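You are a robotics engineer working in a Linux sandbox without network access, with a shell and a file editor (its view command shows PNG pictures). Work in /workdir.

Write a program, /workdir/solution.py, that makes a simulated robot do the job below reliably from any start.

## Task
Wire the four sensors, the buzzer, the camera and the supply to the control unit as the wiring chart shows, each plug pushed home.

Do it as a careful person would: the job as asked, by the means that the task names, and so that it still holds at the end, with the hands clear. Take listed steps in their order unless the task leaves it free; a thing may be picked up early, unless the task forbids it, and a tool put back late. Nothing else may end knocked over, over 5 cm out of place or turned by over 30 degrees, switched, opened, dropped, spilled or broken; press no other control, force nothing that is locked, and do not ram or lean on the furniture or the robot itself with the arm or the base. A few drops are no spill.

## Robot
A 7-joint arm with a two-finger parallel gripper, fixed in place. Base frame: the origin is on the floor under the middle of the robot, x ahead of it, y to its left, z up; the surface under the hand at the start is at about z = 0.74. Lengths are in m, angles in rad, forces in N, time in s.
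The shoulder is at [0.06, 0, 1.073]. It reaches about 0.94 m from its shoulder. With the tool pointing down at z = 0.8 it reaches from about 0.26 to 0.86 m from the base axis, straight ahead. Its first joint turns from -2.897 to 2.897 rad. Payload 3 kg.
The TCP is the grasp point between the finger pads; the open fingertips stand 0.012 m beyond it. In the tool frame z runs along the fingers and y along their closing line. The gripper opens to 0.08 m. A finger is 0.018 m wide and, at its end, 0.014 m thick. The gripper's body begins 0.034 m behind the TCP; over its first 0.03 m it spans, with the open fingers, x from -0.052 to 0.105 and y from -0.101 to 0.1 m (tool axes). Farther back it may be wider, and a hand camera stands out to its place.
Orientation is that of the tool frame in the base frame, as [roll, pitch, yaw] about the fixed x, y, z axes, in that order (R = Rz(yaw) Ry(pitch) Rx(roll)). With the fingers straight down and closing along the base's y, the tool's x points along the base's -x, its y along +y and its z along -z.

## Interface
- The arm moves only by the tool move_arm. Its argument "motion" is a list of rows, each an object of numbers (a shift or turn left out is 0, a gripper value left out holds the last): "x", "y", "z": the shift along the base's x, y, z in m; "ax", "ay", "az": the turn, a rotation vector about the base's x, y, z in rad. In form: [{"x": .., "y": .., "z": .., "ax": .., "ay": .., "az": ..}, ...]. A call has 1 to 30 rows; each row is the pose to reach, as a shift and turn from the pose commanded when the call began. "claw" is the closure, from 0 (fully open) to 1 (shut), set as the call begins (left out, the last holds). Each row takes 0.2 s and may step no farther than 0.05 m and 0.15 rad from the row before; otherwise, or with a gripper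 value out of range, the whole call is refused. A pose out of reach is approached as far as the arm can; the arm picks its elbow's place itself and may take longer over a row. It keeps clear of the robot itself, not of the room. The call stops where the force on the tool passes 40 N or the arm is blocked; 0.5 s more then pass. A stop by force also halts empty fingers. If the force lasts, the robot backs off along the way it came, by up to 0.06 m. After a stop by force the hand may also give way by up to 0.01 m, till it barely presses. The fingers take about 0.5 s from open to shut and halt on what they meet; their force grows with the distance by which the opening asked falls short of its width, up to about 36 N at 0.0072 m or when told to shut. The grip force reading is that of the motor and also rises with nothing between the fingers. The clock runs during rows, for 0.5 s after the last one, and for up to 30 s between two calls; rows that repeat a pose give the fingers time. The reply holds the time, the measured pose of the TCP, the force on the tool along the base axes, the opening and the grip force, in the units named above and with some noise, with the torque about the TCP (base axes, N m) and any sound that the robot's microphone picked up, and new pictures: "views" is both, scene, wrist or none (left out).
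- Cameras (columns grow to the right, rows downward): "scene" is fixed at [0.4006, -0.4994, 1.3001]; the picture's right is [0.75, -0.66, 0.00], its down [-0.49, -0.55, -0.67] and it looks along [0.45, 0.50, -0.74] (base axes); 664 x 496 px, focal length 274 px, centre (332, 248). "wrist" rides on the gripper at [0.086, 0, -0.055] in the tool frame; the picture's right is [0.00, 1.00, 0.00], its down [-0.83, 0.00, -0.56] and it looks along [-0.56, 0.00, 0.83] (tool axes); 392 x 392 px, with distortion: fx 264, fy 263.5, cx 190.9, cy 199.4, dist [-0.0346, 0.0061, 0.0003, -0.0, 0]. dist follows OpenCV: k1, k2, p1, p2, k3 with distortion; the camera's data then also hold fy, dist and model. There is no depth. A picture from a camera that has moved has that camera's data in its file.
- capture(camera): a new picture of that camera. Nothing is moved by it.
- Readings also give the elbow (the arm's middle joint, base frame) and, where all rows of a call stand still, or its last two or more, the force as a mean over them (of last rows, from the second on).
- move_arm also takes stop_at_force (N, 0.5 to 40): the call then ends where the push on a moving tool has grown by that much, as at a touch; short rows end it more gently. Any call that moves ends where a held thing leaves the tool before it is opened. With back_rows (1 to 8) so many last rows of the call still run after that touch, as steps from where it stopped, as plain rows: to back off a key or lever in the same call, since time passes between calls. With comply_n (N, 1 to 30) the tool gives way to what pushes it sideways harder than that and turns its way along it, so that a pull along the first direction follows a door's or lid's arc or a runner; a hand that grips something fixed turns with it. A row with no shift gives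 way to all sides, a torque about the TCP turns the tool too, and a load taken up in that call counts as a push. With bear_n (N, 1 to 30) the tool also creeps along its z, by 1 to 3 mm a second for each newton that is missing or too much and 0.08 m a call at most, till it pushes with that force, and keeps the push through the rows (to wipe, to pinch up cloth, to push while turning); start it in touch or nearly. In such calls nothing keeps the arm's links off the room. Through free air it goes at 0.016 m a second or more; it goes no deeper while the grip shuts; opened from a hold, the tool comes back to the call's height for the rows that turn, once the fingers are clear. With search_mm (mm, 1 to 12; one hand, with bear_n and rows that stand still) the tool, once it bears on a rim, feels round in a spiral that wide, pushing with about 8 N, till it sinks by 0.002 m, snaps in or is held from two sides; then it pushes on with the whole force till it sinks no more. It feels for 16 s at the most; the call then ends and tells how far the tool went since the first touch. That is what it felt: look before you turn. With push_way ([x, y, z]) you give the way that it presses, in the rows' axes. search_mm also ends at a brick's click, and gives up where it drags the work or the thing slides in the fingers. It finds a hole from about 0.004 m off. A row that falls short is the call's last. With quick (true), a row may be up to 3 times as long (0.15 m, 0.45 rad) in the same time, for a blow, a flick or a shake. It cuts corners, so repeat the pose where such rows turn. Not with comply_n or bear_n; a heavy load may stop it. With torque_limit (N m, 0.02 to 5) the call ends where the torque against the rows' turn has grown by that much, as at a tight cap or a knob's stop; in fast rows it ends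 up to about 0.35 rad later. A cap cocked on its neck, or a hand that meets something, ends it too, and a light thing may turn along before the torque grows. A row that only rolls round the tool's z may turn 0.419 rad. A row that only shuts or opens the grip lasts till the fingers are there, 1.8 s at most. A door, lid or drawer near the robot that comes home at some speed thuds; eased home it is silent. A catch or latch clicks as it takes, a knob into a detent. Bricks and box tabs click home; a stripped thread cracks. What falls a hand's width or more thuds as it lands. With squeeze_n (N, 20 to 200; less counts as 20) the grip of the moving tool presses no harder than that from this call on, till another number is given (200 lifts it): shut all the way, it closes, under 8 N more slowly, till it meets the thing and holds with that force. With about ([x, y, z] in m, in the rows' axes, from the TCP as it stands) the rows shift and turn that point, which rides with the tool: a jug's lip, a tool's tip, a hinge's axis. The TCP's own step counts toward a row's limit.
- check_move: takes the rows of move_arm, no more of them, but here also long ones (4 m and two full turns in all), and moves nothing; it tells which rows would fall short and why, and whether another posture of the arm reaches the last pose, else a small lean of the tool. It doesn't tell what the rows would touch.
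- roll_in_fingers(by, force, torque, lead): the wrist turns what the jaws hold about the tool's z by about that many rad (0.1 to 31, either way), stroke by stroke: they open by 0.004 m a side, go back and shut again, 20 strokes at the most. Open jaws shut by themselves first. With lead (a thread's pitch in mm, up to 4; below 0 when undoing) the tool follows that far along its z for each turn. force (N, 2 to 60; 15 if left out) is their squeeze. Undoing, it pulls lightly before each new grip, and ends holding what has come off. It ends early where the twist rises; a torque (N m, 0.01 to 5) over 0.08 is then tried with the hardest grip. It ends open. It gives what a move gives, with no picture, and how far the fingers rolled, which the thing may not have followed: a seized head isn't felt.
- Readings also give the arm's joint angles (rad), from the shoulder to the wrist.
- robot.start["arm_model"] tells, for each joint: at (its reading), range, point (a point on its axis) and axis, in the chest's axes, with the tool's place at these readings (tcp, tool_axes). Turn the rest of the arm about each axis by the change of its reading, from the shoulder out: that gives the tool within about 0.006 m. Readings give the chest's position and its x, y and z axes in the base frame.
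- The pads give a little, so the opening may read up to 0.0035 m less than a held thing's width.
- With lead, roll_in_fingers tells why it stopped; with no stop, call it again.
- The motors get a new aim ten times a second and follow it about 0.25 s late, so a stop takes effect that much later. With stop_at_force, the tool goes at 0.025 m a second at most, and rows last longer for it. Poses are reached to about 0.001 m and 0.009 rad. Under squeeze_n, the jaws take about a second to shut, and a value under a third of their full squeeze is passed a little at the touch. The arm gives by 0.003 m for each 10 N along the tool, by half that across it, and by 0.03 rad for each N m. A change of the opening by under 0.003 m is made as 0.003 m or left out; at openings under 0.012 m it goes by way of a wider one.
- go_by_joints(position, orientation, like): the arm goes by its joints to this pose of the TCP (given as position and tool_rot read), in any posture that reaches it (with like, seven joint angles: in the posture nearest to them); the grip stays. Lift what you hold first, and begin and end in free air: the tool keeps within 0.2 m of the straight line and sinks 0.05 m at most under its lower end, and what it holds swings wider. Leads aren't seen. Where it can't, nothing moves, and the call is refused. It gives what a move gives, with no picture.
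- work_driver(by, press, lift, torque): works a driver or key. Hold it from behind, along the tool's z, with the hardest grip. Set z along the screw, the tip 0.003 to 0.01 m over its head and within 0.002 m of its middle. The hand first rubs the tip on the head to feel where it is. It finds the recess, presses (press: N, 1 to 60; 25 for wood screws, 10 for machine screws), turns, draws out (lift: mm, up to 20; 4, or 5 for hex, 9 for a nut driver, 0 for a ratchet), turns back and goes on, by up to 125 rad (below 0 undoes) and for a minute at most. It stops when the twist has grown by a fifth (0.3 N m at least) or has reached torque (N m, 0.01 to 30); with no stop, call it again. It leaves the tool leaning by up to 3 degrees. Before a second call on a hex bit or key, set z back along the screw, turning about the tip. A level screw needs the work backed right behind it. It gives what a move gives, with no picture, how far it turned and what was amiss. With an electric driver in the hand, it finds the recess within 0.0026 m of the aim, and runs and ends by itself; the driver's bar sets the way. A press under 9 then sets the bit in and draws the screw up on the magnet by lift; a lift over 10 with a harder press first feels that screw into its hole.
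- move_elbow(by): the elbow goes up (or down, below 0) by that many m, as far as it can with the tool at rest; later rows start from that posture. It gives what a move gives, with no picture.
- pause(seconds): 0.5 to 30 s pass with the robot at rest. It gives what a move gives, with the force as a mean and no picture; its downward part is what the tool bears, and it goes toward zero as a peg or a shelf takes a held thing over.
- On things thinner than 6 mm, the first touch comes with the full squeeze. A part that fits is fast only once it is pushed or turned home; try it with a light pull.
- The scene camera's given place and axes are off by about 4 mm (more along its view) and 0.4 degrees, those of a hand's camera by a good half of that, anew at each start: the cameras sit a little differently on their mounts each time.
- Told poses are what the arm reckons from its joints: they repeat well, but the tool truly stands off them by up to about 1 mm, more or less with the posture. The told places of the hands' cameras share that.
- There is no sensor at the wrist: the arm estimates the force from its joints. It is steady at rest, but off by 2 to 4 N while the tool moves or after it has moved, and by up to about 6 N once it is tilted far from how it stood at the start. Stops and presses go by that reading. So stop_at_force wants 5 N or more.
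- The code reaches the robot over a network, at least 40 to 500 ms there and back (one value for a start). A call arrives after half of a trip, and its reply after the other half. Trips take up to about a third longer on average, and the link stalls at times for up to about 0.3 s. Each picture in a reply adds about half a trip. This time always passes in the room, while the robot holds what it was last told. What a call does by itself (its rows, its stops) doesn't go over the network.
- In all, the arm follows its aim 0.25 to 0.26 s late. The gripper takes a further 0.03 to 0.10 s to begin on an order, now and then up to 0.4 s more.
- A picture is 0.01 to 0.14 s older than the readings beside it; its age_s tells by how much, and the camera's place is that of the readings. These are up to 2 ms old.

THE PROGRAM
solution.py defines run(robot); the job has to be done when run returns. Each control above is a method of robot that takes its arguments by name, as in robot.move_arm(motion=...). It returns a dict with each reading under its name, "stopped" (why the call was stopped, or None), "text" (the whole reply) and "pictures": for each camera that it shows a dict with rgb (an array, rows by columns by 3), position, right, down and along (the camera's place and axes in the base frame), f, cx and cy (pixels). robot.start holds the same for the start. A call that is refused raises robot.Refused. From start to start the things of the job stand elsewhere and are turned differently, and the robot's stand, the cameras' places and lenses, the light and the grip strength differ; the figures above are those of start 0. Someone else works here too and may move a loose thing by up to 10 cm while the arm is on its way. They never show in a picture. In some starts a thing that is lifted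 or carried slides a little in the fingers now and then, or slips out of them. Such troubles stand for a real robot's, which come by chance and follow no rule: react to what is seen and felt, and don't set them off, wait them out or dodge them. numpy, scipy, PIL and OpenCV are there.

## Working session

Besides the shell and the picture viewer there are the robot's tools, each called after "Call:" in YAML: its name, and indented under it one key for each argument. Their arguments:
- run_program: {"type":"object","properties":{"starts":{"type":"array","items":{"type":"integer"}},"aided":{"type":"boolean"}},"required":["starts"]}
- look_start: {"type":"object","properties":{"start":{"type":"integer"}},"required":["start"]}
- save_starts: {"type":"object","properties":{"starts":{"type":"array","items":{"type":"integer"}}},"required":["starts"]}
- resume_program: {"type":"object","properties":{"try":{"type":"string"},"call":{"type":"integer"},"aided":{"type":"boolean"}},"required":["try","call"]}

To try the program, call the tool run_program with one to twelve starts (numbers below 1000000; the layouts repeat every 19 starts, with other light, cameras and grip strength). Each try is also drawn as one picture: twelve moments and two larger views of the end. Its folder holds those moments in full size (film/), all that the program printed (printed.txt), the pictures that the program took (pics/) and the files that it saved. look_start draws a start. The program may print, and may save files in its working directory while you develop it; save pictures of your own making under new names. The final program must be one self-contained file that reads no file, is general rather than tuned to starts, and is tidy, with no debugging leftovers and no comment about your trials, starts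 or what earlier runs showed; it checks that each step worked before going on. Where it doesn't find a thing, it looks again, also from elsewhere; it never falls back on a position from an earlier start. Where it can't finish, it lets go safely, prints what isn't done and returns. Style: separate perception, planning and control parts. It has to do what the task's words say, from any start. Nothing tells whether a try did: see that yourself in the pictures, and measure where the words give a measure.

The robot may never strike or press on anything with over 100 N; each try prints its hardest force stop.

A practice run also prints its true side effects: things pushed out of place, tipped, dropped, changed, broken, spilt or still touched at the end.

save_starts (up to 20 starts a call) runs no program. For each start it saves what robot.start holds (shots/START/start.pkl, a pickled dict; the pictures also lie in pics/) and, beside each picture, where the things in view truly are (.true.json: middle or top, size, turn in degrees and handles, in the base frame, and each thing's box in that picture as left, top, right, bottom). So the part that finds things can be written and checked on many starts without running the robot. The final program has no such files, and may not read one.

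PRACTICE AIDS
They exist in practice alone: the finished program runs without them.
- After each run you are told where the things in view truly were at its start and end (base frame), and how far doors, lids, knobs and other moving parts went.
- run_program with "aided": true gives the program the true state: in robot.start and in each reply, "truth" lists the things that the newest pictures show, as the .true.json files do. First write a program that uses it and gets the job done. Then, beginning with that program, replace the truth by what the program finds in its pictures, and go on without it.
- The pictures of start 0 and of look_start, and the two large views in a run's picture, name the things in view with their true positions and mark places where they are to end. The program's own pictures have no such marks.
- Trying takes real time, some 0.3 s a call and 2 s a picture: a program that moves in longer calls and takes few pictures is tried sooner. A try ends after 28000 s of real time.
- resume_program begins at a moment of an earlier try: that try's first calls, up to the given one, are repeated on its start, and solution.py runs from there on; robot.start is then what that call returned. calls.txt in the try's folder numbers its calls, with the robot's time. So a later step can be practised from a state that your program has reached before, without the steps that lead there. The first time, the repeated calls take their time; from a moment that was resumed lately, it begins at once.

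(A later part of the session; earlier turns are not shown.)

```bash
cd /workdir; cat parts/10_camera.py parts/20_row.py parts/30_plugs.py
```

```text
# ---------------------------------------------------------------------------
# Perception: the camera
# ---------------------------------------------------------------------------

class View:
    """A picture with its camera; `mount` corrects the told place (shift, turn)."""

    def __init__(self, picture, mount=None):
        self.picture = picture
        self.rgb = np.ascontiguousarray(picture['rgb'], np.uint8)
        self.axes = np.array([picture['right'], picture['down'], picture['along']], float)
        self.place = np.array(picture['position'], float)
        if mount is not None:
            self.place = self.place + mount[:3] @ self.axes
            self.axes = Rotation.from_rotvec(mount[3:]).as_matrix() @ self.axes
        self.matrix = np.array([[picture['f'], 0, picture['cx']],
                                [0, picture.get('fy', picture['f']), picture['cy']],
                                [0, 0, 1.0]])
        self.dist = np.array(picture.get('dist', np.zeros(5)), float)

    def project(self, points):
        local = (np.asarray(points) - self.place) @ self.axes.T
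        depth = np.maximum(local[..., 2], 1e-4)
        x, y = local[..., 0] / depth, local[..., 1] / depth
        r2 = np.minimum(x * x + y * y, 3.0)
        gain = 1 + r2 * (self.dist[0] + r2 * self.dist[1])
        skew = 2 * (self.dist[2] * y + self.dist[3] * x)
        return np.stack([self.matrix[0, 0] * (x * (gain + skew) + self.dist[3] * r2) + self.matrix[0, 2],
                         self.matrix[1, 1] * (y * (gain + skew) + self.dist[2] * r2) + self.matrix[1, 2]], -1)

    def on_level(self, pixels, z):
        """Where the rays through these pixels meet the level z."""
        pixels = np.asarray(pixels, float)
        flat = cv2.undistortPoints(pixels.reshape(-1, 1, 2), self.matrix, self.dist).reshape(-1, 2)
        rays = np.c_[flat, np.ones(len(flat))] @ self.axes
        reach = (z - self.place[2]) / np.minimum(rays[:, 2], -0.05)
        return (self.place + reach[:, None] * rays).reshape(pixels.shape[:-1] + (3,))

    def sample(self, image, points, outside=0.0):
        """The values of an image of this view at a 2-D array of points in the room."""
        pixels = self.project(points).astype(np.float32)
        return cv2.remap(image, pixels[..., 0], pixels[..., 1], cv2.INTER_LINEAR,
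                         borderMode=cv2.BORDER_CONSTANT, borderValue=outside)

    def grey(self):
        return cv2.cvtColor(self.rgb, cv2.COLOR_RGB2GRAY).astype(np.float32)


# ---------------------------------------------------------------------------
# Perception: the row of sockets
# ---------------------------------------------------------------------------

@dataclass
class Row:
    """The common front of the devices. `out` runs from it toward the robot, `side` to the left."""
    middle: np.ndarray
    heading: float
    sides: dict = field(default_factory=lambda: dict(SOCKETS))

    @property
    def table(self):
        return self.middle[2] - SOCKET_HEIGHT

    def point(self, out, side, height):
        return (self.middle - out * ahead(self.heading) + side * left_of(self.heading)
                + (height - SOCKET_HEIGHT) * UP)

    def socket(self, name):
        return self.point(0.0, self.sides[name], SOCKET_HEIGHT)

    def out(self, points):
        return (self.middle[:2] - np.asarray(points)[..., :2]) @ ahead(self.heading)[:2]

    def side(self, points):
        return (np.asarray(points)[..., :2] - self.middle[:2]) @ left_of(self.heading)[:2]


def ring_candidates(view):
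    """Places at socket height that look like a light ring on black, with their scores."""
    grey = view.grey()
    rows, columns = grey.shape
    points = view.on_level(np.dstack(np.meshgrid(np.arange(columns), np.arange(rows))),
                           TABLE_Z + SOCKET_HEIGHT)
    pixels = view.project(points).astype(np.float32)
    rise = (view.project(points + 0.01 * UP) - pixels).astype(np.float32) / 0.01
    angles = np.arange(12) * np.pi / 6
    gaze = np.arctan2(view.axes[2, 1], view.axes[2, 0])
    score = np.zeros_like(grey)
    for heading in gaze + np.radians(np.arange(-60, 61, 20)):
        run = (view.project(points + 0.01 * left_of(heading)) - pixels).astype(np.float32) / 0.01

        def circle(radius):
            return np.array([cv2.remap(grey, pixels + run * float(radius * np.cos(a))
                                       + rise * float(radius * np.sin(a)), None, cv2.INTER_LINEAR)
                             for a in angles])

        ring, around = circle((RING_INNER + RING_OUTER) / 2), circle(RING_OUTER + 0.0035)
        light, dark = ring.mean(0), around.mean(0)
        contrast = light - dark - ring.std(0) - around.std(0) + 0.7 * (light - np.maximum(grey, dark))
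        score = np.maximum(score, contrast / (light + dark + 10))
    near = np.linalg.norm(points - view.place, axis=-1) < 0.8
    peaks = (score == ndimage.maximum_filter(score, 7)) & (score > 0.15) & near
    best = np.argsort(-score[peaks])[:40]
    return points[peaks][best], score[peaks][best]


def guess_row(points, weights):
    """The row whose spacing fits the ring candidates best, and how much of it they support."""
    spacing = np.array(list(SOCKETS.values()))
    best, support = None, 0.0
    for first in points:
        for second in points:
            span = first - second
            heading = np.arctan2(-span[0], span[1])
            if not 0.03 < np.linalg.norm(span) < 0.3 or ahead(heading) @ first < 0.3:
                continue
            side, out = (points - first) @ left_of(heading), (points - first) @ ahead(heading)
            miss = np.hypot(side[None, :, None] + spacing[:, None, None] - spacing, 0.7 * out[None, :, None])
            fits = (weights[None, :, None] * np.exp(-(miss / 0.006) ** 2)).max(1).sum(1)
            if fits.max() > support:
                support = fits.max()
                best = Row(first - spacing[fits.argmax()] * left_of(heading), heading)
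    return best, support


def locate_ring(view, row, name, slack=0.008, likeness=0.9):
    """The pixel at the middle of this socket's ring, or None where no free ring is seen there."""
    pitch = 0.0004
    half = int(0.013 / pitch)
    steps = np.arange(-half - int(slack / pitch), half + int(slack / pitch) + 1) * pitch
    sideways, upward = np.meshgrid(steps, steps)
    centre = row.socket(name)
    patch = view.sample(view.grey(), centre + sideways[..., None] * left_of(row.heading)
                        + upward[..., None] * UP)
    radius = np.hypot(*np.mgrid[-half:half + 1, -half:half + 1]) * pitch
    ring = cv2.GaussianBlur(((radius > RING_INNER) & (radius < RING_OUTER)).astype(np.float32), (0, 0), 1.8)
    match = cv2.matchTemplate(patch, ring, cv2.TM_CCOEFF_NORMED)
    i, j = np.unravel_index(match.argmax(), match.shape)
    if match[i, j] < likeness or not (0 < i < len(match) - 1 and 0 < j < len(match) - 1):
        return None

    def summit(a, b, c):
        return 0.5 * (a - c) / (a - 2 * b + c)

    up = steps[half + i] + pitch * summit(*match[i - 1:i + 2, j])
    side = steps[half + j] + pitch * summit(*match[i, j - 1:j + 2])
    return view.project(centre + side * left_of(row.heading) + up * UP)


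def seen_empty(views, row, name):
    """Whether the socket's whole ring shows in the view that faces it best."""
    view = min(views, key=lambda view: abs(row.side(view.place) - row.sides[name]))
    return locate_ring(view, row, name, slack=0.004, likeness=0.87) is not None


def adjust_row(pictures, row, mount):
    """Fit the row, each socket and the camera's mount to the rings in these pictures.

    Returns the row, the mount and the names of the sockets that were seen.
    """
    names = list(SOCKETS)
    sightings = []
    for picture in pictures:
        view = View(picture, mount)
        rings = {name: locate_ring(view, row, name) for name in names}
        sightings.append({name: pixel for name, pixel in rings.items() if pixel is not None})
    spacing = np.array(list(SOCKETS.values()))

    def unpack(x):
        return Row(x[:3], x[3], dict(zip(names, spacing + x[10:]))), x[4:10]

    def misfit(x):
        trial, trial_mount = unpack(x)
        parts = [(x[2:3] - TABLE_Z - SOCKET_HEIGHT) / 0.003, x[4:7] / 0.003, x[7:10] / 0.006, x[10:] / 0.001]
        for picture, rings in zip(pictures, sightings):
            if rings:
                seen = View(picture, trial_mount).project([trial.socket(name) for name in rings])
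                parts.append(((seen - np.array(list(rings.values()))) / 0.4).ravel())
        return np.concatenate(parts)

    start = np.r_[row.middle, row.heading, mount, np.zeros(len(names))]
    fit = optimize.least_squares(misfit, start, loss='soft_l1', x_scale=0.001)
    return (*unpack(fit.x), {name for rings in sightings for name in rings})


# ---------------------------------------------------------------------------
# Perception: plugs
# ---------------------------------------------------------------------------

@dataclass(eq=False)
class Plug:
    colour: str
    middle: np.ndarray
    heading: float          # the way its pin points
    pitch: float = 0.0      # positive with the pin raised
    score: float = 1.0
    spread: float = 0.02    # how far from this place it may be found at the next look

    @property
    def axis(self):
        return np.cos(self.pitch) * ahead(self.heading) + np.sin(self.pitch) * UP

    @property
    def tail(self):
        return self.middle - PLUG_HALF_LENGTH * self.axis

    def points(self, local):
        """Points given as (along the pin, to the left, up) in the base frame."""
        return place_points(np.r_[self.middle, self.heading, self.pitch][None], local)[0]

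    def distance(self, other):
        """How far the two ends of the plug lie from those of another, on average."""
        turn = PLUG_HALF_LENGTH * (self.axis - other.axis)[:2]
        shift = (self.middle - other.middle)[:2]
        return (np.linalg.norm(shift + turn) + np.linalg.norm(shift - turn)) / 2


def seated_plug(row, name, colour, gap=0.0):
    return Plug(colour, row.point(BODY_HALF_LENGTH + gap, row.sides[name], SOCKET_HEIGHT), row.heading)


def place_points(poses, local):
    """Local points for each pose (x, y, z, heading, pitch): an array of poses by points by 3."""
    heading, pitch = poses[:, 3], poses[:, 4]
    flat = np.stack([np.cos(heading), np.sin(heading), 0 * heading], -1)
    left = np.stack([-np.sin(heading), np.cos(heading), 0 * heading], -1)
    cos, sin = np.cos(pitch)[:, None], np.sin(pitch)[:, None]
    frames = np.stack([cos * flat + sin * UP, left, cos * UP - sin * flat], 1)
    return poses[:, None, :3] + np.asarray(local, float) @ frames


def lattice(*ranges):
    return np.stack(np.meshgrid(*ranges, indexing='ij'), -1).reshape(-1, len(ranges))


def ramp(values, low, high):
    return np.clip((values - low) / (high - low), 0, 1).astype(np.float32)


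class Sight:
    """A view from above with the fingers wide open, sorted into the colours of the leads."""

    def __init__(self, view, row, seated=()):
        self.view, self.row = view, row
        rows, columns = view.rgb.shape[:2]
        pixels = np.dstack(np.meshgrid(np.arange(columns), np.arange(rows)))
        on_table = view.on_level(pixels, row.table)
        self.scale = (view.place[2] - row.table) / view.matrix[0, 0]
        slope = (pixels - view.matrix[:2, 2]) / view.matrix[0, 0]
        fingers = (slope[..., 1] > 0.24) & (np.abs(slope[..., 0]) > 0.3)
        out = row.out(on_table)
        self.valid = (~fingers & (out > 0.003)).astype(np.float32)
        for plug in seated:
            self.valid *= 1 - self.silhouette(plug)
        rgb = cv2.GaussianBlur(view.rgb.astype(np.float32), (0, 0), 0.6)
        rgb /= np.median(rgb[~fingers & (out > 0.03) & (out < 0.3)], axis=0) + 1
        red, green, blue = rgb.transpose(2, 0, 1)
        total = red + green + blue + 0.3
        self.masks = {'red': ramp((red - np.maximum(green, blue)) / total, 0.10, 0.26),
                      'yellow': ramp((np.minimum(red, green) - blue) / total, 0.07, 0.17),
                      'blue': ramp((blue - np.maximum(red, 0.8 * green)) / total, 0.05, 0.15)}
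        coloured = np.max(list(self.masks.values()), axis=0)
        value = np.maximum(rgb.max(2), coloured)
        width = int(0.045 / self.scale) | 1
        bare = cv2.morphologyEx(cv2.GaussianBlur(np.minimum(value * (1 - coloured), 1.25), (0, 0), 1.5),
                                cv2.MORPH_CLOSE, np.ones((width, width), np.uint8))
        shade = value / np.maximum(cv2.blur(bare, (width // 2, width // 2)), 0.15)
        level = np.log(value + 0.08)
        # Black plastic may shine as light as the table and shadows may be dark, but only things have
        # sharp edges: `edge` is +1 on the dark side of one, -1 on its light side and 0 where it is smooth.
        edge = np.tanh((cv2.GaussianBlur(level, (0, 0), 0.003 / self.scale) - level) / 0.1)
        self.outlines = {colour: (2 * mask - 1) * self.valid for colour, mask in self.masks.items()}
        self.outlines['black'] = (edge * (1 - coloured) - coloured) * self.valid
        self.faces = {colour: mask * self.valid for colour, mask in self.masks.items()}
        self.masks = dict(self.faces, black=ramp(shade, 0.72, 0.5) * ramp(edge, 0.0, 0.6) * self.valid)
        self.faces['black'] = ramp(shade, 1.0, 0.7) * (1 - coloured) * self.valid
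        self.metal = ramp(-edge, 0.2, 0.9) * ramp(shade, 0.6, 1.1) * (1 - coloured) * self.valid
        # Beside a coloured thing a mere shadow would pass for black, so there the colours are left out.
        plain = cv2.GaussianBlur(np.dstack([level, np.ones_like(level)]) * (1.001 - coloured[..., None]),
                                 (0, 0), 0.003 / self.scale)
        black = self.masks['black'] * ramp(plain[..., 0] / plain[..., 1] - level, 0.05, 0.14)
        self.things = np.max([1 - self.valid, coloured, black], axis=0)

    def silhouette(self, plug, margin=0.001):
        image = np.zeros(self.view.rgb.shape[:2], np.uint8)
        for half_length, half_width in ((BODY_HALF_LENGTH, BODY_HALF_WIDTH), (PLUG_HALF_LENGTH, 0.003)):
            corners = lattice([-1, 1], [-1, 1], [-1, 1]) * (np.array([half_length, half_width, half_width]) + margin)
            corners = plug.points(corners)
            if ((corners - self.view.place) @ self.view.axes[2]).min() > 0.05:
                cv2.fillConvexPoly(image, cv2.convexHull(np.round(self.view.project(corners)).astype(np.int32)), 1)
        return image.astype(np.float32)

    def share_seen(self, plug):
        points = plug.points(np.vstack([1.3 * RIM_POINTS, SLEEVE_POINTS, PIN_POINTS]))
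        return float(self.view.sample(self.valid, points[None]).mean())


# Points on the model of a plug, as (along the pin, to the left, up).
RIM_POINTS = np.vstack([lattice(np.linspace(-0.0115, 0.0115, 7), [-BODY_HALF_WIDTH, BODY_HALF_WIDTH], [0]),
                        lattice([-BODY_HALF_LENGTH, BODY_HALF_LENGTH], [-0.0056, -0.0046, 0.0046, 0.0056], [0])])
RIM_NORMALS = np.sign(RIM_POINTS) * (np.abs(RIM_POINTS) == [BODY_HALF_LENGTH, BODY_HALF_WIDTH, 1])
FACE_POINTS = lattice([-0.011, -0.0055, 0, 0.0055, 0.011], [-0.0045, 0, 0.0045], [BODY_HALF_WIDTH])
SLEEVE_POINTS = np.array([[-0.018, -0.0018, 0], [-0.018, 0.0018, 0], [-0.020, -0.0014, 0],
                          [-0.020, 0.0014, 0], [-0.022, 0, 0], [-0.0245, 0, 0]])
PIN_POINTS = np.array([[0.0195, 0, 0.001], [0.021, 0, 0.001], [0.0225, 0, 0.001]])


def plug_score(sight, colour, poses):
    """How well the picture shows a plug at each pose: near 1 for a free one, under 0.5 for none."""
    def mean(image, points):
        return sight.view.sample(image, points).mean(1)

    edges = place_points(poses, RIM_POINTS)
    normals = place_points(poses, RIM_NORMALS) - poses[:, None, :3]
    faces_camera = np.einsum('pkd,pkd->pk', normals, sight.view.place - edges) > 0
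    edges[..., 2] += np.where(faces_camera, -0.0065, 0.0065)
    inside = mean(sight.outlines[colour], edges - 0.0009 * normals)
    outside = mean(sight.outlines[colour], edges + 0.0017 * normals)
    return (0.28 * (inside - outside) + 0.14 * mean(sight.faces[colour], place_points(poses, FACE_POINTS))
            + 0.16 * mean(sight.masks['black'], place_points(poses, SLEEVE_POINTS))
            + 0.14 * mean(sight.metal, place_points(poses, PIN_POINTS)))


def climb(sights, plug, steps, spatial):
    """The pose near this one that fits the pictures best; height and pitch vary only if `spatial`."""
    pose, score = np.r_[plug.middle, plug.heading, plug.pitch], 0.0
    flat_z = sights[0].row.table + BODY_HALF_WIDTH
    free = [-1, 0, 1] if spatial else [0]
    moves = lattice([-1, 0, 1], [-1, 0, 1], free, [-1, 0, 1], free) * [1, 1, 1, 35, 35]
    for step in steps:
        for _ in range(6):
            poses = pose + step * moves
            scores = np.mean([plug_score(sight, plug.colour, poses) for sight in sights], axis=0)
            sunk = np.maximum(flat_z - poses[:, 2] + BODY_HALF_LENGTH * np.abs(np.sin(poses[:, 4])), 0)
            merit = scores - 20 * sunk - 3 * np.abs(poses[:, 2] - flat_z) - 0.05 * np.abs(poses[:, 4])
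            best = int(np.argmax(merit - 1e-6 * np.abs(moves).sum(1)))
            pose, score = poses[best], scores[best]
            if not moves[best].any():
                break
    return Plug(plug.colour, pose[:3], wrap(pose[3]), pose[4], float(score))


def fit_plug(sights, plug):
    """The plug as the pictures show it: flat on the table, unless several views clearly tell otherwise."""
    level = replace(plug, middle=np.r_[plug.middle[:2], sights[0].row.table + BODY_HALF_WIDTH], pitch=0.0)
    flat = climb(sights, level, (0.002, 0.001, 0.0005), False)
    if len(sights) < 2:
        return flat
    raised = climb(sights, plug, (0.002, 0.001, 0.0005), True)
    if raised.score < flat.score + 0.07:
        return flat
    if raised.pitch < 0:        # its cord lifts its tail, so it stands on its front edge
        raised.pitch = min(raised.pitch, -min((raised.middle[2] - flat.middle[2]) / BODY_HALF_LENGTH, 0.21))
    return raised


def overlap(first, second):
    """The share of one plug's body that lies within the other's, seen from above."""
    offset = first.points(FACE_POINTS) - second.middle
    return np.mean((np.abs(offset @ ahead(second.heading)) < BODY_HALF_LENGTH)
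                   & (np.abs(offset @ left_of(second.heading)) < BODY_HALF_WIDTH))


def distinct(plugs):
    kept = []
    for plug in sorted(plugs, key=lambda plug: -plug.score):
        if all(overlap(plug, other) < 0.25 for other in kept if other.colour == plug.colour):
            kept.append(plug)
    return kept


def plug_candidates(sight, colour, count):
    """Rough poses of plugs, from their top, sleeve and pin in a flat map of the table."""
    row, pitch = sight.row, 0.0015
    reach = 0.8 * (sight.view.place[2] - row.table)
    grid = row.point(np.arange(0.37, -0.03, -pitch)[:, None, None],
                     row.side(sight.view.place) + np.arange(-reach, reach, pitch)[None, :, None], BODY_HALF_WIDTH)
    top = grid + BODY_HALF_WIDTH * UP
    face = sight.view.sample(sight.faces[colour], top)
    layers = [(sight.view.sample(sight.outlines[colour], top), RIM_POINTS - 0.0007 * RIM_NORMALS, 0.35),
              (face, FACE_POINTS, 0.25), (sight.view.sample(sight.masks['black'], grid), SLEEVE_POINTS, 0.22),
              (cv2.dilate(sight.view.sample(sight.metal, grid), np.ones((2, 2), np.uint8)), PIN_POINTS, 0.18)]
    edged = cv2.blur(sight.view.sample(sight.masks[colour], top), (13, 13))
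    cells = np.flatnonzero((cv2.blur(face, (7, 7)) > 0.4) & (edged > 0.2))
    turns = np.radians(np.arange(0, 360, 10))
    scores = np.zeros((len(turns), len(cells)), np.float32)
    for layer, points, weight in layers:
        offsets = np.round(place_points(np.c_[np.zeros((len(turns), 3)), turns, 0 * turns], points) / pitch)
        for score, shifts in zip(scores, offsets.astype(int) @ [face.shape[1], 1, 0]):
            score += weight * layer.take(cells + shifts[:, None], mode='clip').mean(0)
    best, heading = np.zeros((2,) + face.shape)
    best.flat[cells], heading.flat[cells] = scores.max(0), row.heading + turns[scores.argmax(0)]
    peaks = np.argwhere((best == ndimage.maximum_filter(best, 5)) & (best > 0.5))
    peaks = sorted(map(tuple, peaks), key=lambda peak: -best[peak])[:count]
    return [Plug(colour, grid[peak], heading[peak]) for peak in peaks]


def loose_plugs(sights, colour):
    """What may be loose plugs of this colour, the clearest first, each fitted to the views that show it best."""
    guesses = [climb([sight], guess, (0.0015, 0.0007), False) for sight in sights
               for guess in plug_candidates(sight, colour, 30 if colour == 'black' else 6)]
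    found = []
    for guess in distinct([guess for guess in guesses if guess.score > 0.46]):
        shares = [sight.share_seen(guess) for sight in sights]
        found.append(fit_plug([sight for sight, share in zip(sights, shares) if share > max(shares) - 0.05], guess))
    return distinct([plug for plug in found if plug.score > 0.45])


def clutter(sights, plug, points):
    """How surely something other than the plug fills each of these points: no view shows it empty."""
    points = points.reshape(-1, points.shape[-2], 3)
    filled = np.min([sight.view.sample(sight.things, points, 1.0) for sight in sights], axis=0)
    own = np.min([sight.view.sample(sight.silhouette(plug, 0.002), points) for sight in sights], axis=0)
    return filled * (1 - own)
```

```bash
cd /workdir; cat parts/40_cords.py parts/55_order.py
```

```text
# ---------------------------------------------------------------------------
# Perception: cords and whole leads
# ---------------------------------------------------------------------------

CORD_STEP = 0.005
UNTRACED = 18.0             # the cost of a run of cord that the pictures do not support


@dataclass(eq=False)
class Lead:
    """Two plugs, each with the run of the cord from its tail on. A seated plug comes first."""
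    plugs: tuple
    cords: tuple
    doubt: float = 0.0      # near 1 if the second plug might as well belong to another lead

    @property
    def colour(self):
        return self.plugs[0].colour

    def cord_of(self, plug):
        return self.cords[self.plugs.index(plug)]

    def partner_of(self, plug):
        return self.plugs[1 - self.plugs.index(plug)]

    def course(self):
        """The line from the front of the first plug along the cord to the front of the second."""
        body = np.outer(np.arange(BODY_HALF_LENGTH, 0.001 - PLUG_HALF_LENGTH, -CORD_STEP), [1, 0, 0])
        return np.vstack([self.plugs[0].points(body), self.cords[0], self.plugs[1].points(body[::-1])])


class Trace:
    """Smooth curves grown from a plug's tail along cord of its colour, as they appear on the table's level."""
    BEAM = 700
    BENDS = np.radians([-26, -17, -10, -4, 0, 4, 10, 17, 26])

    def __init__(self, sight, plug):
        self.sight, self.level = sight, sight.row.table + CORD_RADIUS
        hidden = np.max([mask for colour, mask in sight.masks.items() if colour != plug.colour], axis=0)
        misfit = (1 - sight.masks[plug.colour]) * (1 - 0.65 * np.maximum(hidden, 0.6 * (1 - sight.valid)))
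        self.misfit = cv2.GaussianBlur(misfit, (0, 0), 0.7)
        nudges = lattice([-0.0015, 0, 0.0015], [-0.0015, 0, 0.0015], [-0.15, 0, 0.15])
        self.steps = [(self.start(plug) + nudges, np.zeros(len(nudges)), None)]
        while len(self.steps) * CORD_STEP < CORD_LENGTH + 0.035:
            self.steps.append(self.grow(*self.steps[-1][:2]))

    def start(self, plug):
        """Where the cord leaves this plug and which way."""
        view = self.sight.view
        tail, beyond = view.on_level(view.project([plug.tail, plug.tail - 0.01 * plug.axis]), self.level)
        return np.r_[tail[:2], np.arctan2(*(beyond - tail)[1::-1])]

    def grow(self, ends, costs):
        """The best curves one step longer: their ends (x, y, heading), costs and parents."""
        heading = ends[:, None, 2] + self.BENDS
        run = CORD_STEP * np.stack([np.cos(heading), np.sin(heading), 0 * heading], -1)
        tips = np.c_[ends[:, :2], np.full(len(ends), self.level)][:, None] + run
        seen = np.mean([self.sight.view.sample(self.misfit, points, 0.6) for points in (tips, tips - run / 2)], axis=0)
        grown = (costs[:, None] + 1.5 * seen ** 2 + 2.0 * self.BENDS ** 2).ravel()
        states = np.dstack([tips[..., :2], heading]).reshape(-1, 3)
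        order = np.argsort(grown)
        cells = np.round(states[order] / [0.002, 0.002, 0.12]).astype(np.int64) @ [1 << 24, 1 << 12, 1]
        kept = order[np.sort(np.unique(cells, return_index=True)[1])[:self.BEAM]]
        return states[kept], grown[kept], kept // len(self.BENDS)

    def curve(self, step=int(CORD_LENGTH / CORD_STEP), index=0):
        """One of the curves; if none is named, the best of a cord's length."""
        points = []
        for ends, _, parents in self.steps[step::-1]:
            points.append([*ends[index, :2], self.level])
            index = None if parents is None else parents[index]
        return np.array(points[::-1])

    def link(self, other):
        """How badly the picture fits one cord that ends at the other plug, and that cord."""
        goal, best = self.start(other), (UNTRACED, None)
        for step in range(int((CORD_LENGTH - 0.06) / CORD_STEP), len(self.steps)):
            ends, costs, _ = self.steps[step]
            total = (costs + np.sum(((ends[:, :2] - goal[:2]) / 0.005) ** 2, axis=1)
                     + (wrap(ends[:, 2] - goal[2] - np.pi) / 0.4) ** 2
                     + ((step * CORD_STEP - CORD_LENGTH) / 0.015) ** 2)
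            if total.min() < best[0]:
                best = (total.min(), self.curve(step, total.argmin()))
        return best


def nearest_sights(sights, point):
    return sorted(sights, key=lambda sight: abs(sight.row.side(sight.view.place) - sight.row.side(point)))


def join(plugs, traces, i, j):
    """The cost of taking two plugs for one lead, going by the cord, and that lead."""
    links = [trace.link(plugs[j]) for trace in traces[i]]
    links += [(cost, cord[::-1]) for cost, cord in (trace.link(plugs[i]) for trace in traces[j]) if cord is not None]
    cost, cord = min(links, key=lambda link: link[0])
    cords = (traces[i][0].curve(), traces[j][0].curve()) if cord is None else (cord, cord[::-1])
    return cost, Lead((plugs[i], plugs[j]), cords)


def with_unseen_plug(plug, cord):
    """The lead of a lone plug, with a second plug supposed at the far end of its cord."""
    heading = np.arctan2(*(cord[-1] - cord[-3])[1::-1])
    middle = cord[-1] + PLUG_HALF_LENGTH * ahead(heading) + (BODY_HALF_WIDTH - CORD_RADIUS) * UP
    return Lead((plug, Plug(plug.colour, middle, heading, score=0.0)), (cord, cord[::-1]))


def surprise(lead, earlier):
    """How far the lead differs from the most similar one of the last look, or else from one with its ends together."""
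    def moved(plug, before):
        return min(plug.distance(before) / before.spread, 1.0)

    return min([3.0 * sum(map(moved, lead.plugs, ends)) for other in earlier for ends in (other.plugs, other.plugs[::-1])],
               default=3.0 * float(ramp(Plug.distance(*lead.plugs), 0.06, 0.09)))


def find_leads(sights, colour, count, anchors, earlier):
    """Up to `count` leads of this colour. `anchors` are the seated plugs whose partners are loose."""
    plugs = [*anchors, *loose_plugs(sights, colour)[:2 * count - len(anchors) + 2]]
    traces = [[Trace(sight, plug) for sight in nearest_sights(sights, plug.middle)[:2]] for plug in plugs]
    options = {(i, j): join(plugs, traces, i, j) for i, j in itertools.combinations(range(len(plugs)), 2)
               if j >= len(anchors)}
    options.update({(i, i): (UNTRACED - 4, with_unseen_plug(plug, traces[i][0].curve())) for i, plug in enumerate(plugs)})
    costs = {key: cost + surprise(lead, earlier) + sum(np.clip(40 * (0.62 - plug.score), -6, 8) for plug in lead.plugs)
             for key, (cost, lead) in options.items()}

    @functools.lru_cache(None)
    def match(free, wanted, banned=None):
        if not wanted or not free:
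            return 2.0 * UNTRACED * wanted, ()
        first = min(free)
        ways = [] if first < len(anchors) else [match(free - {first}, wanted, banned)]
        for key in [(first, other) for other in free if (first, other) in costs and (first, other) != banned]:
            cost, rest = match(free - set(key), wanted - 1, banned)
            ways.append((cost + costs[key], (key, *rest)))
        return min(ways, default=(np.inf, ()))

    everything = frozenset(range(len(plugs)))
    total, keys = match(everything, count)
    return [replace(options[key][1], doubt=float(np.exp((total - match(everything, count, key)[0]) / 3))) for key in keys]


def crossings(first, second):
    """Where two curves cross, as pairs of indices on the first and on the second."""
    def straddles(a, b):
        run, offset = np.diff(a, axis=0)[:, None], b[None] - a[:-1, None]
        sign = np.sign(run[..., 0] * offset[..., 1] - run[..., 1] * offset[..., 0])
        return sign[:, 1:] != sign[:, :-1]

    return np.argwhere(straddles(first, second) & straddles(second, first).T)


def unbroken(sights, colour, course, index, crossed):
    """How well a cord shows at a crossing: near 1 on top, near 0 underneath. `crossed` lists all its crossings."""
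    if colour == 'black':
        return 0.6
    steps = np.arange(max(index - 10, 0), min(index + 11, len(course) - 1), 0.25)
    line = np.stack([np.interp(steps, np.arange(len(course)), column) for column in course.T], 1)
    across = np.cross(UP, np.gradient(line, axis=0)) / (0.25 * CORD_STEP)
    sight = nearest_sights(sights, course[index])[0]
    strip = line[:, None] + np.linspace(-0.003, 0.003, 7)[:, None] * across[:, None]
    glow = sight.view.sample(sight.masks[colour] * sight.view.rgb.max(2), strip).max(1)
    gaps = np.abs(steps[:, None] - np.r_[index, crossed] - 0.5)
    on_sleeve = np.abs(np.minimum(steps, len(course) - 1 - steps) - 7) < 1.8
    here = (gaps[:, 0] <= np.minimum(gaps.min(1), 3)) & ~on_sleeve
    return glow[here].min(initial=255) / (np.percentile(glow, 80) + 1)


def find_covers(sights, leads):
    """Where one lead lies on another, as (upper, lower, place). Where it can't be told, both ways are listed."""
    courses = {lead: lead.course() for lead in leads}
    meets = {(a, b): crossings(courses[a], courses[b]) for a, b in itertools.permutations(leads, 2)}

    def shown(lead, index):
        crossed = np.concatenate([meets[lead, other][:, 0] for other in leads if other is not lead])
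        return unbroken(sights, lead.colour, courses[lead], index, crossed)

    return [(upper, lower, courses[lower][j]) for (upper, lower), pairs in meets.items() for i, j in pairs
            if shown(upper, i) > shown(lower, j) - 0.1]


def locate_cord(sights, colour, point, heading):
    """Where close views agree on a piece of cord near this point, and how well they support it."""
    shifts = lattice(np.arange(-0.012, 0.0121, 0.001), np.arange(0, 0.031, 0.002))
    places = point + shifts[:, :1] * left_of(heading) + shifts[:, 1:] * UP
    pieces = places[:, None] + np.linspace(-0.008, 0.008, 7)[:, None] * ahead(heading)
    support = np.min([sight.view.sample(np.maximum(sight.masks[colour], 0.7 * (1 - sight.valid)), pieces, 0.7).mean(1)
                      for sight in sights], axis=0)
    best = np.argmax(support - 25 * np.abs(shifts[:, 0]) - 12 * shifts[:, 1])
    return places[best], support[best]


# ---------------------------------------------------------------------------
# Planning: the order of the work
# ---------------------------------------------------------------------------

# Distances from the devices: beyond the wired cords, the farthest to lay a plug, and too near the table's edge.
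PARKING, FARTHEST, BRINK = 0.22, TABLE_EDGE - 0.08, TABLE_EDGE - 0.06
FARTHEST_HANG = 0.7         # from the robot's axis, to hold a lead up by one plug


@dataclass
class Step:
    """Take this plug of the lead to one of the sockets; without any, lay it aside at least `least_out` from the devices."""
    lead: Lead
    plug: Plug
    sockets: tuple = ()
    least_out: float = 0.1


def eased(row, heading):
    """The heading nearest to this one that the wrist keeps with ease."""
    return row.heading + np.clip(wrap(heading - row.heading), -1.3, 1.3)


def wired_curve(row, sockets):
    """Roughly how the cord between two sockets will lie."""
    left, right = (row.sides[name] for name in sockets)
    depth = np.sqrt(max((CORD_LENGTH / 2) ** 2 - (0.6 * (left - right)) ** 2, 0.002))
    angle = np.linspace(0, np.pi, 60)[:, None]
    return row.point(0.035 + depth * np.sin(angle), (left + right + (left - right) * np.cos(angle)) / 2, CORD_RADIUS)


def laid_curve(row, socket, place):
    """Roughly how a lead lies from the middle of its loose plug at this place to its plug in this socket."""
    tail = row.point(BODY_HALF_LENGTH + PLUG_HALF_LENGTH, row.sides[socket], BODY_HALF_WIDTH)
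    corners = tail - np.arange(0.03, 0.4, 0.01)[:, None, None] * ahead(row.heading)
    share = np.linspace(0, 1, 41)[:, None]
    curves = (1 - share) ** 2 * place + 2 * share * (1 - share) * corners + share ** 2 * tail
    lengths = np.linalg.norm(np.diff(curves, axis=1), axis=2).sum(1)
    return curves[np.argmin(np.abs(lengths - CORD_LENGTH - PLUG_HALF_LENGTH))]


def within(curve, point):
    """How far the point lies inside the area that the curve spans; below 0 outside."""
    area = cv2.convexHull((1000 * curve[:, :2]).astype(np.float32))
    return cv2.pointPolygonTest(area, tuple(map(float, 1000 * point[:2])), True) / 1000


def shut_in(row, sockets, other):
    """Those plugs of the other lead that the cord between these sockets would lie on or around."""
    loop = np.vstack([wired_curve(row, sockets), *map(row.socket, sockets)])
    return [plug for plug in other.plugs if row.out(plug.middle) < PARKING - 0.013 and within(loop, plug.middle) > -0.028]


def passes_over(plug, place, lead):
    """Whether the plug, on its way to this place, passes over its partner or the partner's end of the cord."""
    partner = lead.partner_of(plug)
    strand = np.vstack([partner.middle + 0.1 * partner.axis, lead.cord_of(partner)[:30]])
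    return len(crossings(np.array([plug.middle, place]), strand)) > 0


def bend(cord, shifts, stages=7):
    """How a springy cord lies as the plug at its first end makes each shift: shifts by stages by points by 2."""
    run = np.diff(cord[::2, :2], axis=0)
    length = np.linalg.norm(run, axis=1).mean()
    modes = np.array([np.sin(k * np.linspace(0, np.pi, len(run))) / k for k in (1, 2, 3, 4)])
    headings = [np.tile(np.arctan2(run[:, 1], run[:, 0]), (len(shifts), 1))]
    for _ in range(stages):     # the least bending that leaves the far end nearly where it is
        effect = length * np.stack([-np.sin(headings[-1]), np.cos(headings[-1])], 1) @ modes.T
        pull = np.linalg.solve(effect @ effect.transpose(0, 2, 1) + 7e-4 * np.eye(2), -shifts[:, :2, None] / stages)
        headings.append(headings[-1] + (pull * effect).sum(1) @ modes)
    headings = np.stack(headings, 1)
    return (cord[0, :2] + np.linspace(0, 1, stages + 1)[:, None, None] * shifts[:, None, None, :2]
            + length * np.cumsum(np.stack([np.cos(headings), np.sin(headings)], -1), axis=2))


def shoves(row, shapes, points):
    """How far a cord that goes through these shapes shoves each point, in all and outward: shifts by points."""
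    along = (shapes[:, :-1, 4:] - shapes[:, :-1, 2:-2])[:, :, ::2] / (4 * CORD_STEP)
    shapes = shapes[:, :, 3:-1:2]
    moves = np.diff(shapes, axis=1)
    moves -= along * (along * moves).sum(-1, keepdims=True)
    to_come = np.cumsum(moves[:, ::-1], axis=1)[:, ::-1].reshape(len(shapes), -1, 2)
    offsets = points[:, :2] - shapes[:, :-1].reshape(len(shapes), -1, 1, 2)
    far = np.linalg.norm(to_come, axis=-1, keepdims=True)
    met = ((offsets ** 2).sum(-1) < 0.02 ** 2) & (np.einsum('skpd,skd->skp', offsets, to_come) > -0.005 * far)
    return (met * far).max(1), (met * (to_come @ -ahead(row.heading)[:2])[..., None]).max(1)


def fall_risk(out):
    return 8 * ramp(out, BRINK, TABLE_EDGE - 0.01)


class Layout:
    """What lies where on the table, and which step follows from that."""

    def __init__(self, row, leads, seated, covers=()):
        """`seated` gives the plug in each filled socket; `covers` tells where one lead lies on another."""
        self.row, self.leads, self.seated, self.covers = row, leads, seated, covers
        self.untouched = [lead for lead in leads if lead.plugs[0] not in seated.values()]
        self.loose = [plug for lead in leads for plug in lead.plugs if plug.score > 0 and plug not in seated.values()]
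        self.loops = [wired_curve(row, names) for _, *names in CHART if all(name in seated for name in names)]

    def lying_on(self, lead):
        return {upper for upper, lower, _ in self.covers if lower is lead}

    def in_loop(self, point):
        return any(within(loop, point) > 0 for loop in self.loops)

    def pinned(self, lead, plug):
        """Whether the plug must not be drawn outward: a wired cord runs around it, or its partner is at the edge."""
        return self.in_loop(plug.middle) or self.row.out(lead.partner_of(plug).middle) > TABLE_EDGE - 0.02

    def first_catch(self, lead, plug):
        """How many steps from this plug its cord first runs under another; None if it lies on top."""
        cord = lead.cord_of(plug)
        catches = [np.linalg.norm(cord - place, axis=1).argmin() for _, lower, place in self.covers if lower is lead]
        return min([*catches, *[k for loop in self.loops for k, _ in crossings(cord, loop)]], default=None)

    def crowding(self, plug, places, heading):
        """How much other plugs and cords would hinder a grip on this plug at each of the places: 0 to 1.6."""
        def nearness(curves, near, far):
            offset = np.vstack([np.ones((1, 3)) * 9, *curves]) - np.reshape(places, (-1, 1, 3))
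            gaps = np.hypot(np.maximum(np.abs(offset @ ahead(heading) + 0.003) - 0.02, 0), offset @ left_of(heading))
            return ramp(gaps.min(1), far, near)

        bodies = [other.points([[-0.012, 0, 0], [0, 0, 0], [0.012, 0, 0]]) for other in self.loose if other is not plug]
        cords = [lead.cord_of(plug)[len(lead.cord_of(plug)) * 2 // 3:] if plug in lead.plugs else lead.cords[0]
                 for lead in self.leads]
        return nearness(bodies, 0.025, 0.045) + 0.6 * nearness(cords + self.loops, 0.012, 0.035)

    def hindrance(self, plug):
        return float(self.crowding(plug, plug.middle, plug.heading)[0]) + 3 * (plug.score == 0)

    def awkwardness(self, lead, plug):
        """How hard it would be to grip the lead by this plug and draw it out."""
        catch = self.first_catch(lead, plug)
        return (self.hindrance(plug) + 1.5 * ramp(abs(wrap(plug.heading - self.row.heading)), 1.7, 2.6)
                + (0.0 if catch is None else 0.4 * (1 - catch * CORD_STEP / CORD_LENGTH)))

    def upset(self, step, places):
        """For each place, what the plug's cord would shove on the way, and how it might be shoved off there later."""
        row, costs = self.row, np.zeros(len(places))
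        cord, partner = step.lead.cord_of(step.plug), step.lead.partner_of(step.plug)
        shapes = bend(cord, places - step.plug.middle)
        ends, follows = np.array([1, 4, 7, 10, 13]), np.array([1, 1, 0.9, 0.7, 0.5, 0.3])
        laid = np.concatenate([places[:, None, :2], shapes[:, -1, ends]], axis=1)
        for other in [lead for lead in self.untouched if lead is not step.lead]:
            under = crossings(cord[:2 * shapes.shape[2]:2], other.cords[0])[:, 0] if other in self.lying_on(step.lead) else []
            carried = 0.8 * np.max(row.out(shapes[:, -1, under]) - row.out(shapes[:, 0, under]), axis=1, initial=0)
            for plug in other.plugs:
                far, outward = shoves(row, shapes, np.vstack([plug.middle, other.cord_of(plug)[2 * ends]]))
                out = row.out(plug.middle)
                costs += 15 * (far * follows ** 2).max(1) + 4 * carried
                costs += fall_risk(out + np.maximum((outward * follows).max(1), carried)) - fall_risk(out)
            to_park = min(row.out(plug.middle) for plug in other.plugs) - PARKING
            if to_park < -0.04:
                later = other.cords[0][1::2, :2] + np.linspace(0, to_park, 12)[:, None, None] * ahead(row.heading)[:2]
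                outward = shoves(row, later[None], laid.reshape(-1, 2))[1].reshape(len(places), -1)
                costs += 0.3 * fall_risk(row.out(places) + (outward * follows).max(1))
                costs += [len(crossings(np.array([place, partner.middle]), other.cords[0])) > 0 for place in places]
        return costs

    def free_places(self, step, heading):
        """Places to lay the plug aside and their costs, the best first: free, near, and with little upset."""
        row, plug = self.row, step.plug
        outs, sides = lattice(np.arange(0.1, FARTHEST + 0.001, 0.01), row.side(plug.middle) + np.arange(-0.14, 0.141, 0.01)).T
        places = row.point(outs[:, None], sides[:, None], BODY_HALF_WIDTH)
        shifts = places - plug.middle
        distances = np.linalg.norm(shifts, axis=1)
        short = step.least_out - outs
        costs = (2.5 * self.crowding(plug, places, heading) + self.upset(step, places)
                 + 5 * distances + 10 * np.abs(shifts @ left_of(plug.heading)) + 3 * (distances < 0.03)
                 + (short > 0.001) * (3 + 15 * short + 10 * (outs < row.out(plug.middle) + 0.03))
                 + 30 * np.maximum(np.abs(sides) - 0.37, 0)
                 + 100 * np.maximum(NEAREST_REACH + 0.02 - np.linalg.norm(places[:, :2], axis=1), 0)
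                 + 50 * np.maximum(np.linalg.norm(places - step.lead.partner_of(plug).tail, axis=1) - 0.32, 0))
        costs += [2 * passes_over(plug, place, step.lead) + self.in_loop(place) for place in places]
        order = np.argsort(costs)
        return places[order], costs[order]

    def lifting_points(self, step):
        """Points to draw the lead up over, the best first: where it is caught, or else by its other plug."""
        row, cord, catch = self.row, step.lead.cord_of(step.plug), self.first_catch(step.lead, step.plug)
        point = cord[-8] if catch is None else cord[max(catch - 4, 0)]
        point = row.point(np.clip(row.out(point), 0.1, 0.21), row.side(point), 0.0)
        radius = np.linalg.norm(point[:2])
        return [point * (1 + (0.57 / radius - 1) * share) for share in (0.0, 0.25, 0.5, 1.0)]

    def layings(self, lead, sockets):
        """Ways to lay the lead out from one of its sockets, as (cost, socket, curve), the best first."""
        row, ways = self.row, []
        rest = Layout(row, [other for other in self.leads if other is not lead], self.seated)
        plugs = np.array([np.full(3, 9.0), *[plug.middle for plug in rest.loose]])
        for (socket, second), out, gap in itertools.product(itertools.permutations(sockets), np.arange(0.09, 0.21, 0.02),
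                                                            np.arange(0.2, 0.37, 0.02)):
            side = row.sides[socket] + np.copysign(gap, row.sides[second] - row.sides[socket])
            place = row.point(out, side, BODY_HALF_WIDTH)
            curve = laid_curve(row, socket, place)
            heading = np.arctan2(*(curve[0] - curve[1])[1::-1])
            covered = ramp(np.linalg.norm(curve[:, None] - plugs, axis=2).min(0), 0.045, 0.02).sum()
            under_cords = sum(ramp(abs(side - row.side(plug.middle)), 0.07, 0.03) for plug in self.seated.values())
            landings = place + np.array([-0.01, 0.03])[:, None, None] * -ahead(row.heading) + [0 * UP, -0.03 * ahead(heading)]
            cost = (2.5 * rest.crowding(None, landings, heading).mean() + self.in_loop(place) + 0.7 * covered
                    + under_cords * ramp(out, 0.16, 0.09)
                    + 10 * abs(np.linalg.norm(place - curve[-1]) - 0.31) + 3 * abs(out - 0.13)
                    + 30 * max(abs(side) - 0.37, 0) + 30 * max(np.linalg.norm(place[:2]) - FARTHEST_HANG, 0))
            ways.append((cost, socket, curve))
        return sorted(ways, key=lambda way: way[0])

    def best_order(self, wires, setbacks):
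        """The lead and the line of the chart to begin with, so that the least has to be cleared away in all."""
        row, leads = self.row, self.untouched
        fitting = [(i, j) for i, j in np.ndindex(len(leads), len(wires)) if leads[i].colour == wires[j][0]]
        enclosed = {(i, j): {k for k, other in enumerate(leads) if k != i and shut_in(row, wires[j][1:], other)}
                    for i, j in fitting}
        effort = [sum(0.5 + 0.5 * self.hindrance(plug) + 3 * (PARKING - row.out(plug.middle)) + 3 * self.pinned(lead, plug)
                      for plug in lead.plugs if row.out(plug.middle) < PARKING - 0.013) for lead in leads]
        above = [{k for k, other in enumerate(leads) if other in self.lying_on(lead)} for lead in leads]
        trouble = [min(self.awkwardness(lead, plug) + setbacks(plug) for plug in lead.plugs) for lead in leads]

        @functools.lru_cache(None)
        def finish(open_leads, open_wires, cleared):
            ways = []
            for i, j in fitting:
                if i in open_leads and j in open_wires:
                    clear = (enclosed[i, j] & open_leads) - cleared
                    cost = (sum(effort[k] + 2 * bool(above[k] & (open_leads - {i})) for k in clear)
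                            + len(above[i] & open_leads) + trouble[i] * (len(open_leads) == len(leads)))
                    rest = open_leads - {i}
                    ways.append((cost + finish(rest, open_wires - {j}, (cleared | clear) & rest)[0], (i, j)))
            return min(ways, default=(0.0, None))

        i, j = finish(frozenset(range(len(leads))), frozenset(range(len(wires))), frozenset())[1]
        return leads[i], wires[j][1:]

    def clearing(self, lead, sockets, setbacks):
        """The step that gets a plug of another lead out of this lead's way, if one is in it."""
        row, options = self.row, []
        for other in [other for other in self.untouched if other is not lead]:
            movable = [plug for plug in other.plugs if setbacks(plug) < 3 and not self.pinned(other, plug)]
            plugs = [plug for plug in shut_in(row, sockets, other) if plug in movable]
            inner, outer = sorted(other.plugs, key=lambda plug: row.out(plug.middle))
            if outer in plugs and inner in movable and row.out(outer.middle) - row.out(inner.middle) > 0.06:
                plugs = [inner]     # else the cord would draw the outer plug back
            for plug in plugs:
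                step = Step(other, plug, least_out=PARKING)
                cost = self.free_places(step, plug.heading)[1][0] + self.hindrance(plug) + setbacks(plug)
                options.append((cost + 2 * bool(self.lying_on(other)) - 8 * row.out(plug.middle), step))
        return min(options, key=lambda option: option[0])[1] if options else None

    def rescue(self, setbacks):
        """The step that draws a plug back from the table's edge, if one might slide off."""
        steps = [Step(lead, plug, least_out=PARKING - 0.01) for lead in self.untouched for plug in lead.plugs
                 if self.row.out(plug.middle) > BRINK and plug.score > 0 and setbacks(plug) < 3]
        return max(steps, key=lambda step: self.row.out(step.plug.middle), default=None)

    def next_step(self, setbacks, may_clear):
        """`setbacks` tells for a plug how often the work on it has failed where it lies."""
        # A lead with one plug in comes first: if its cord is pushed, the loose plug swings out over the table's edge.
        steps = [Step(lead, lead.plugs[1], (names[names[0] in self.seated],))
                 for lead in self.leads for _, *names in CHART if lead.plugs[0] in map(self.seated.get, names)]
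        second_end = min(steps, key=lambda step: setbacks(step.plug), default=None)
        if not self.untouched or second_end and setbacks(second_end.plug) < 5:
            return second_end
        wires = [wire for wire in CHART if not any(name in self.seated for name in wire[1:])]
        lead, names = self.best_order(wires, setbacks)
        step = Step(lead, min(lead.plugs, key=lambda plug: self.awkwardness(lead, plug) + setbacks(plug)), names)
        if not may_clear:
            return step
        rescue, clearing = self.rescue(setbacks), self.clearing(lead, names, setbacks)
        if rescue and (clearing or rescue.lead is not lead):
            return rescue
        return clearing or step
```

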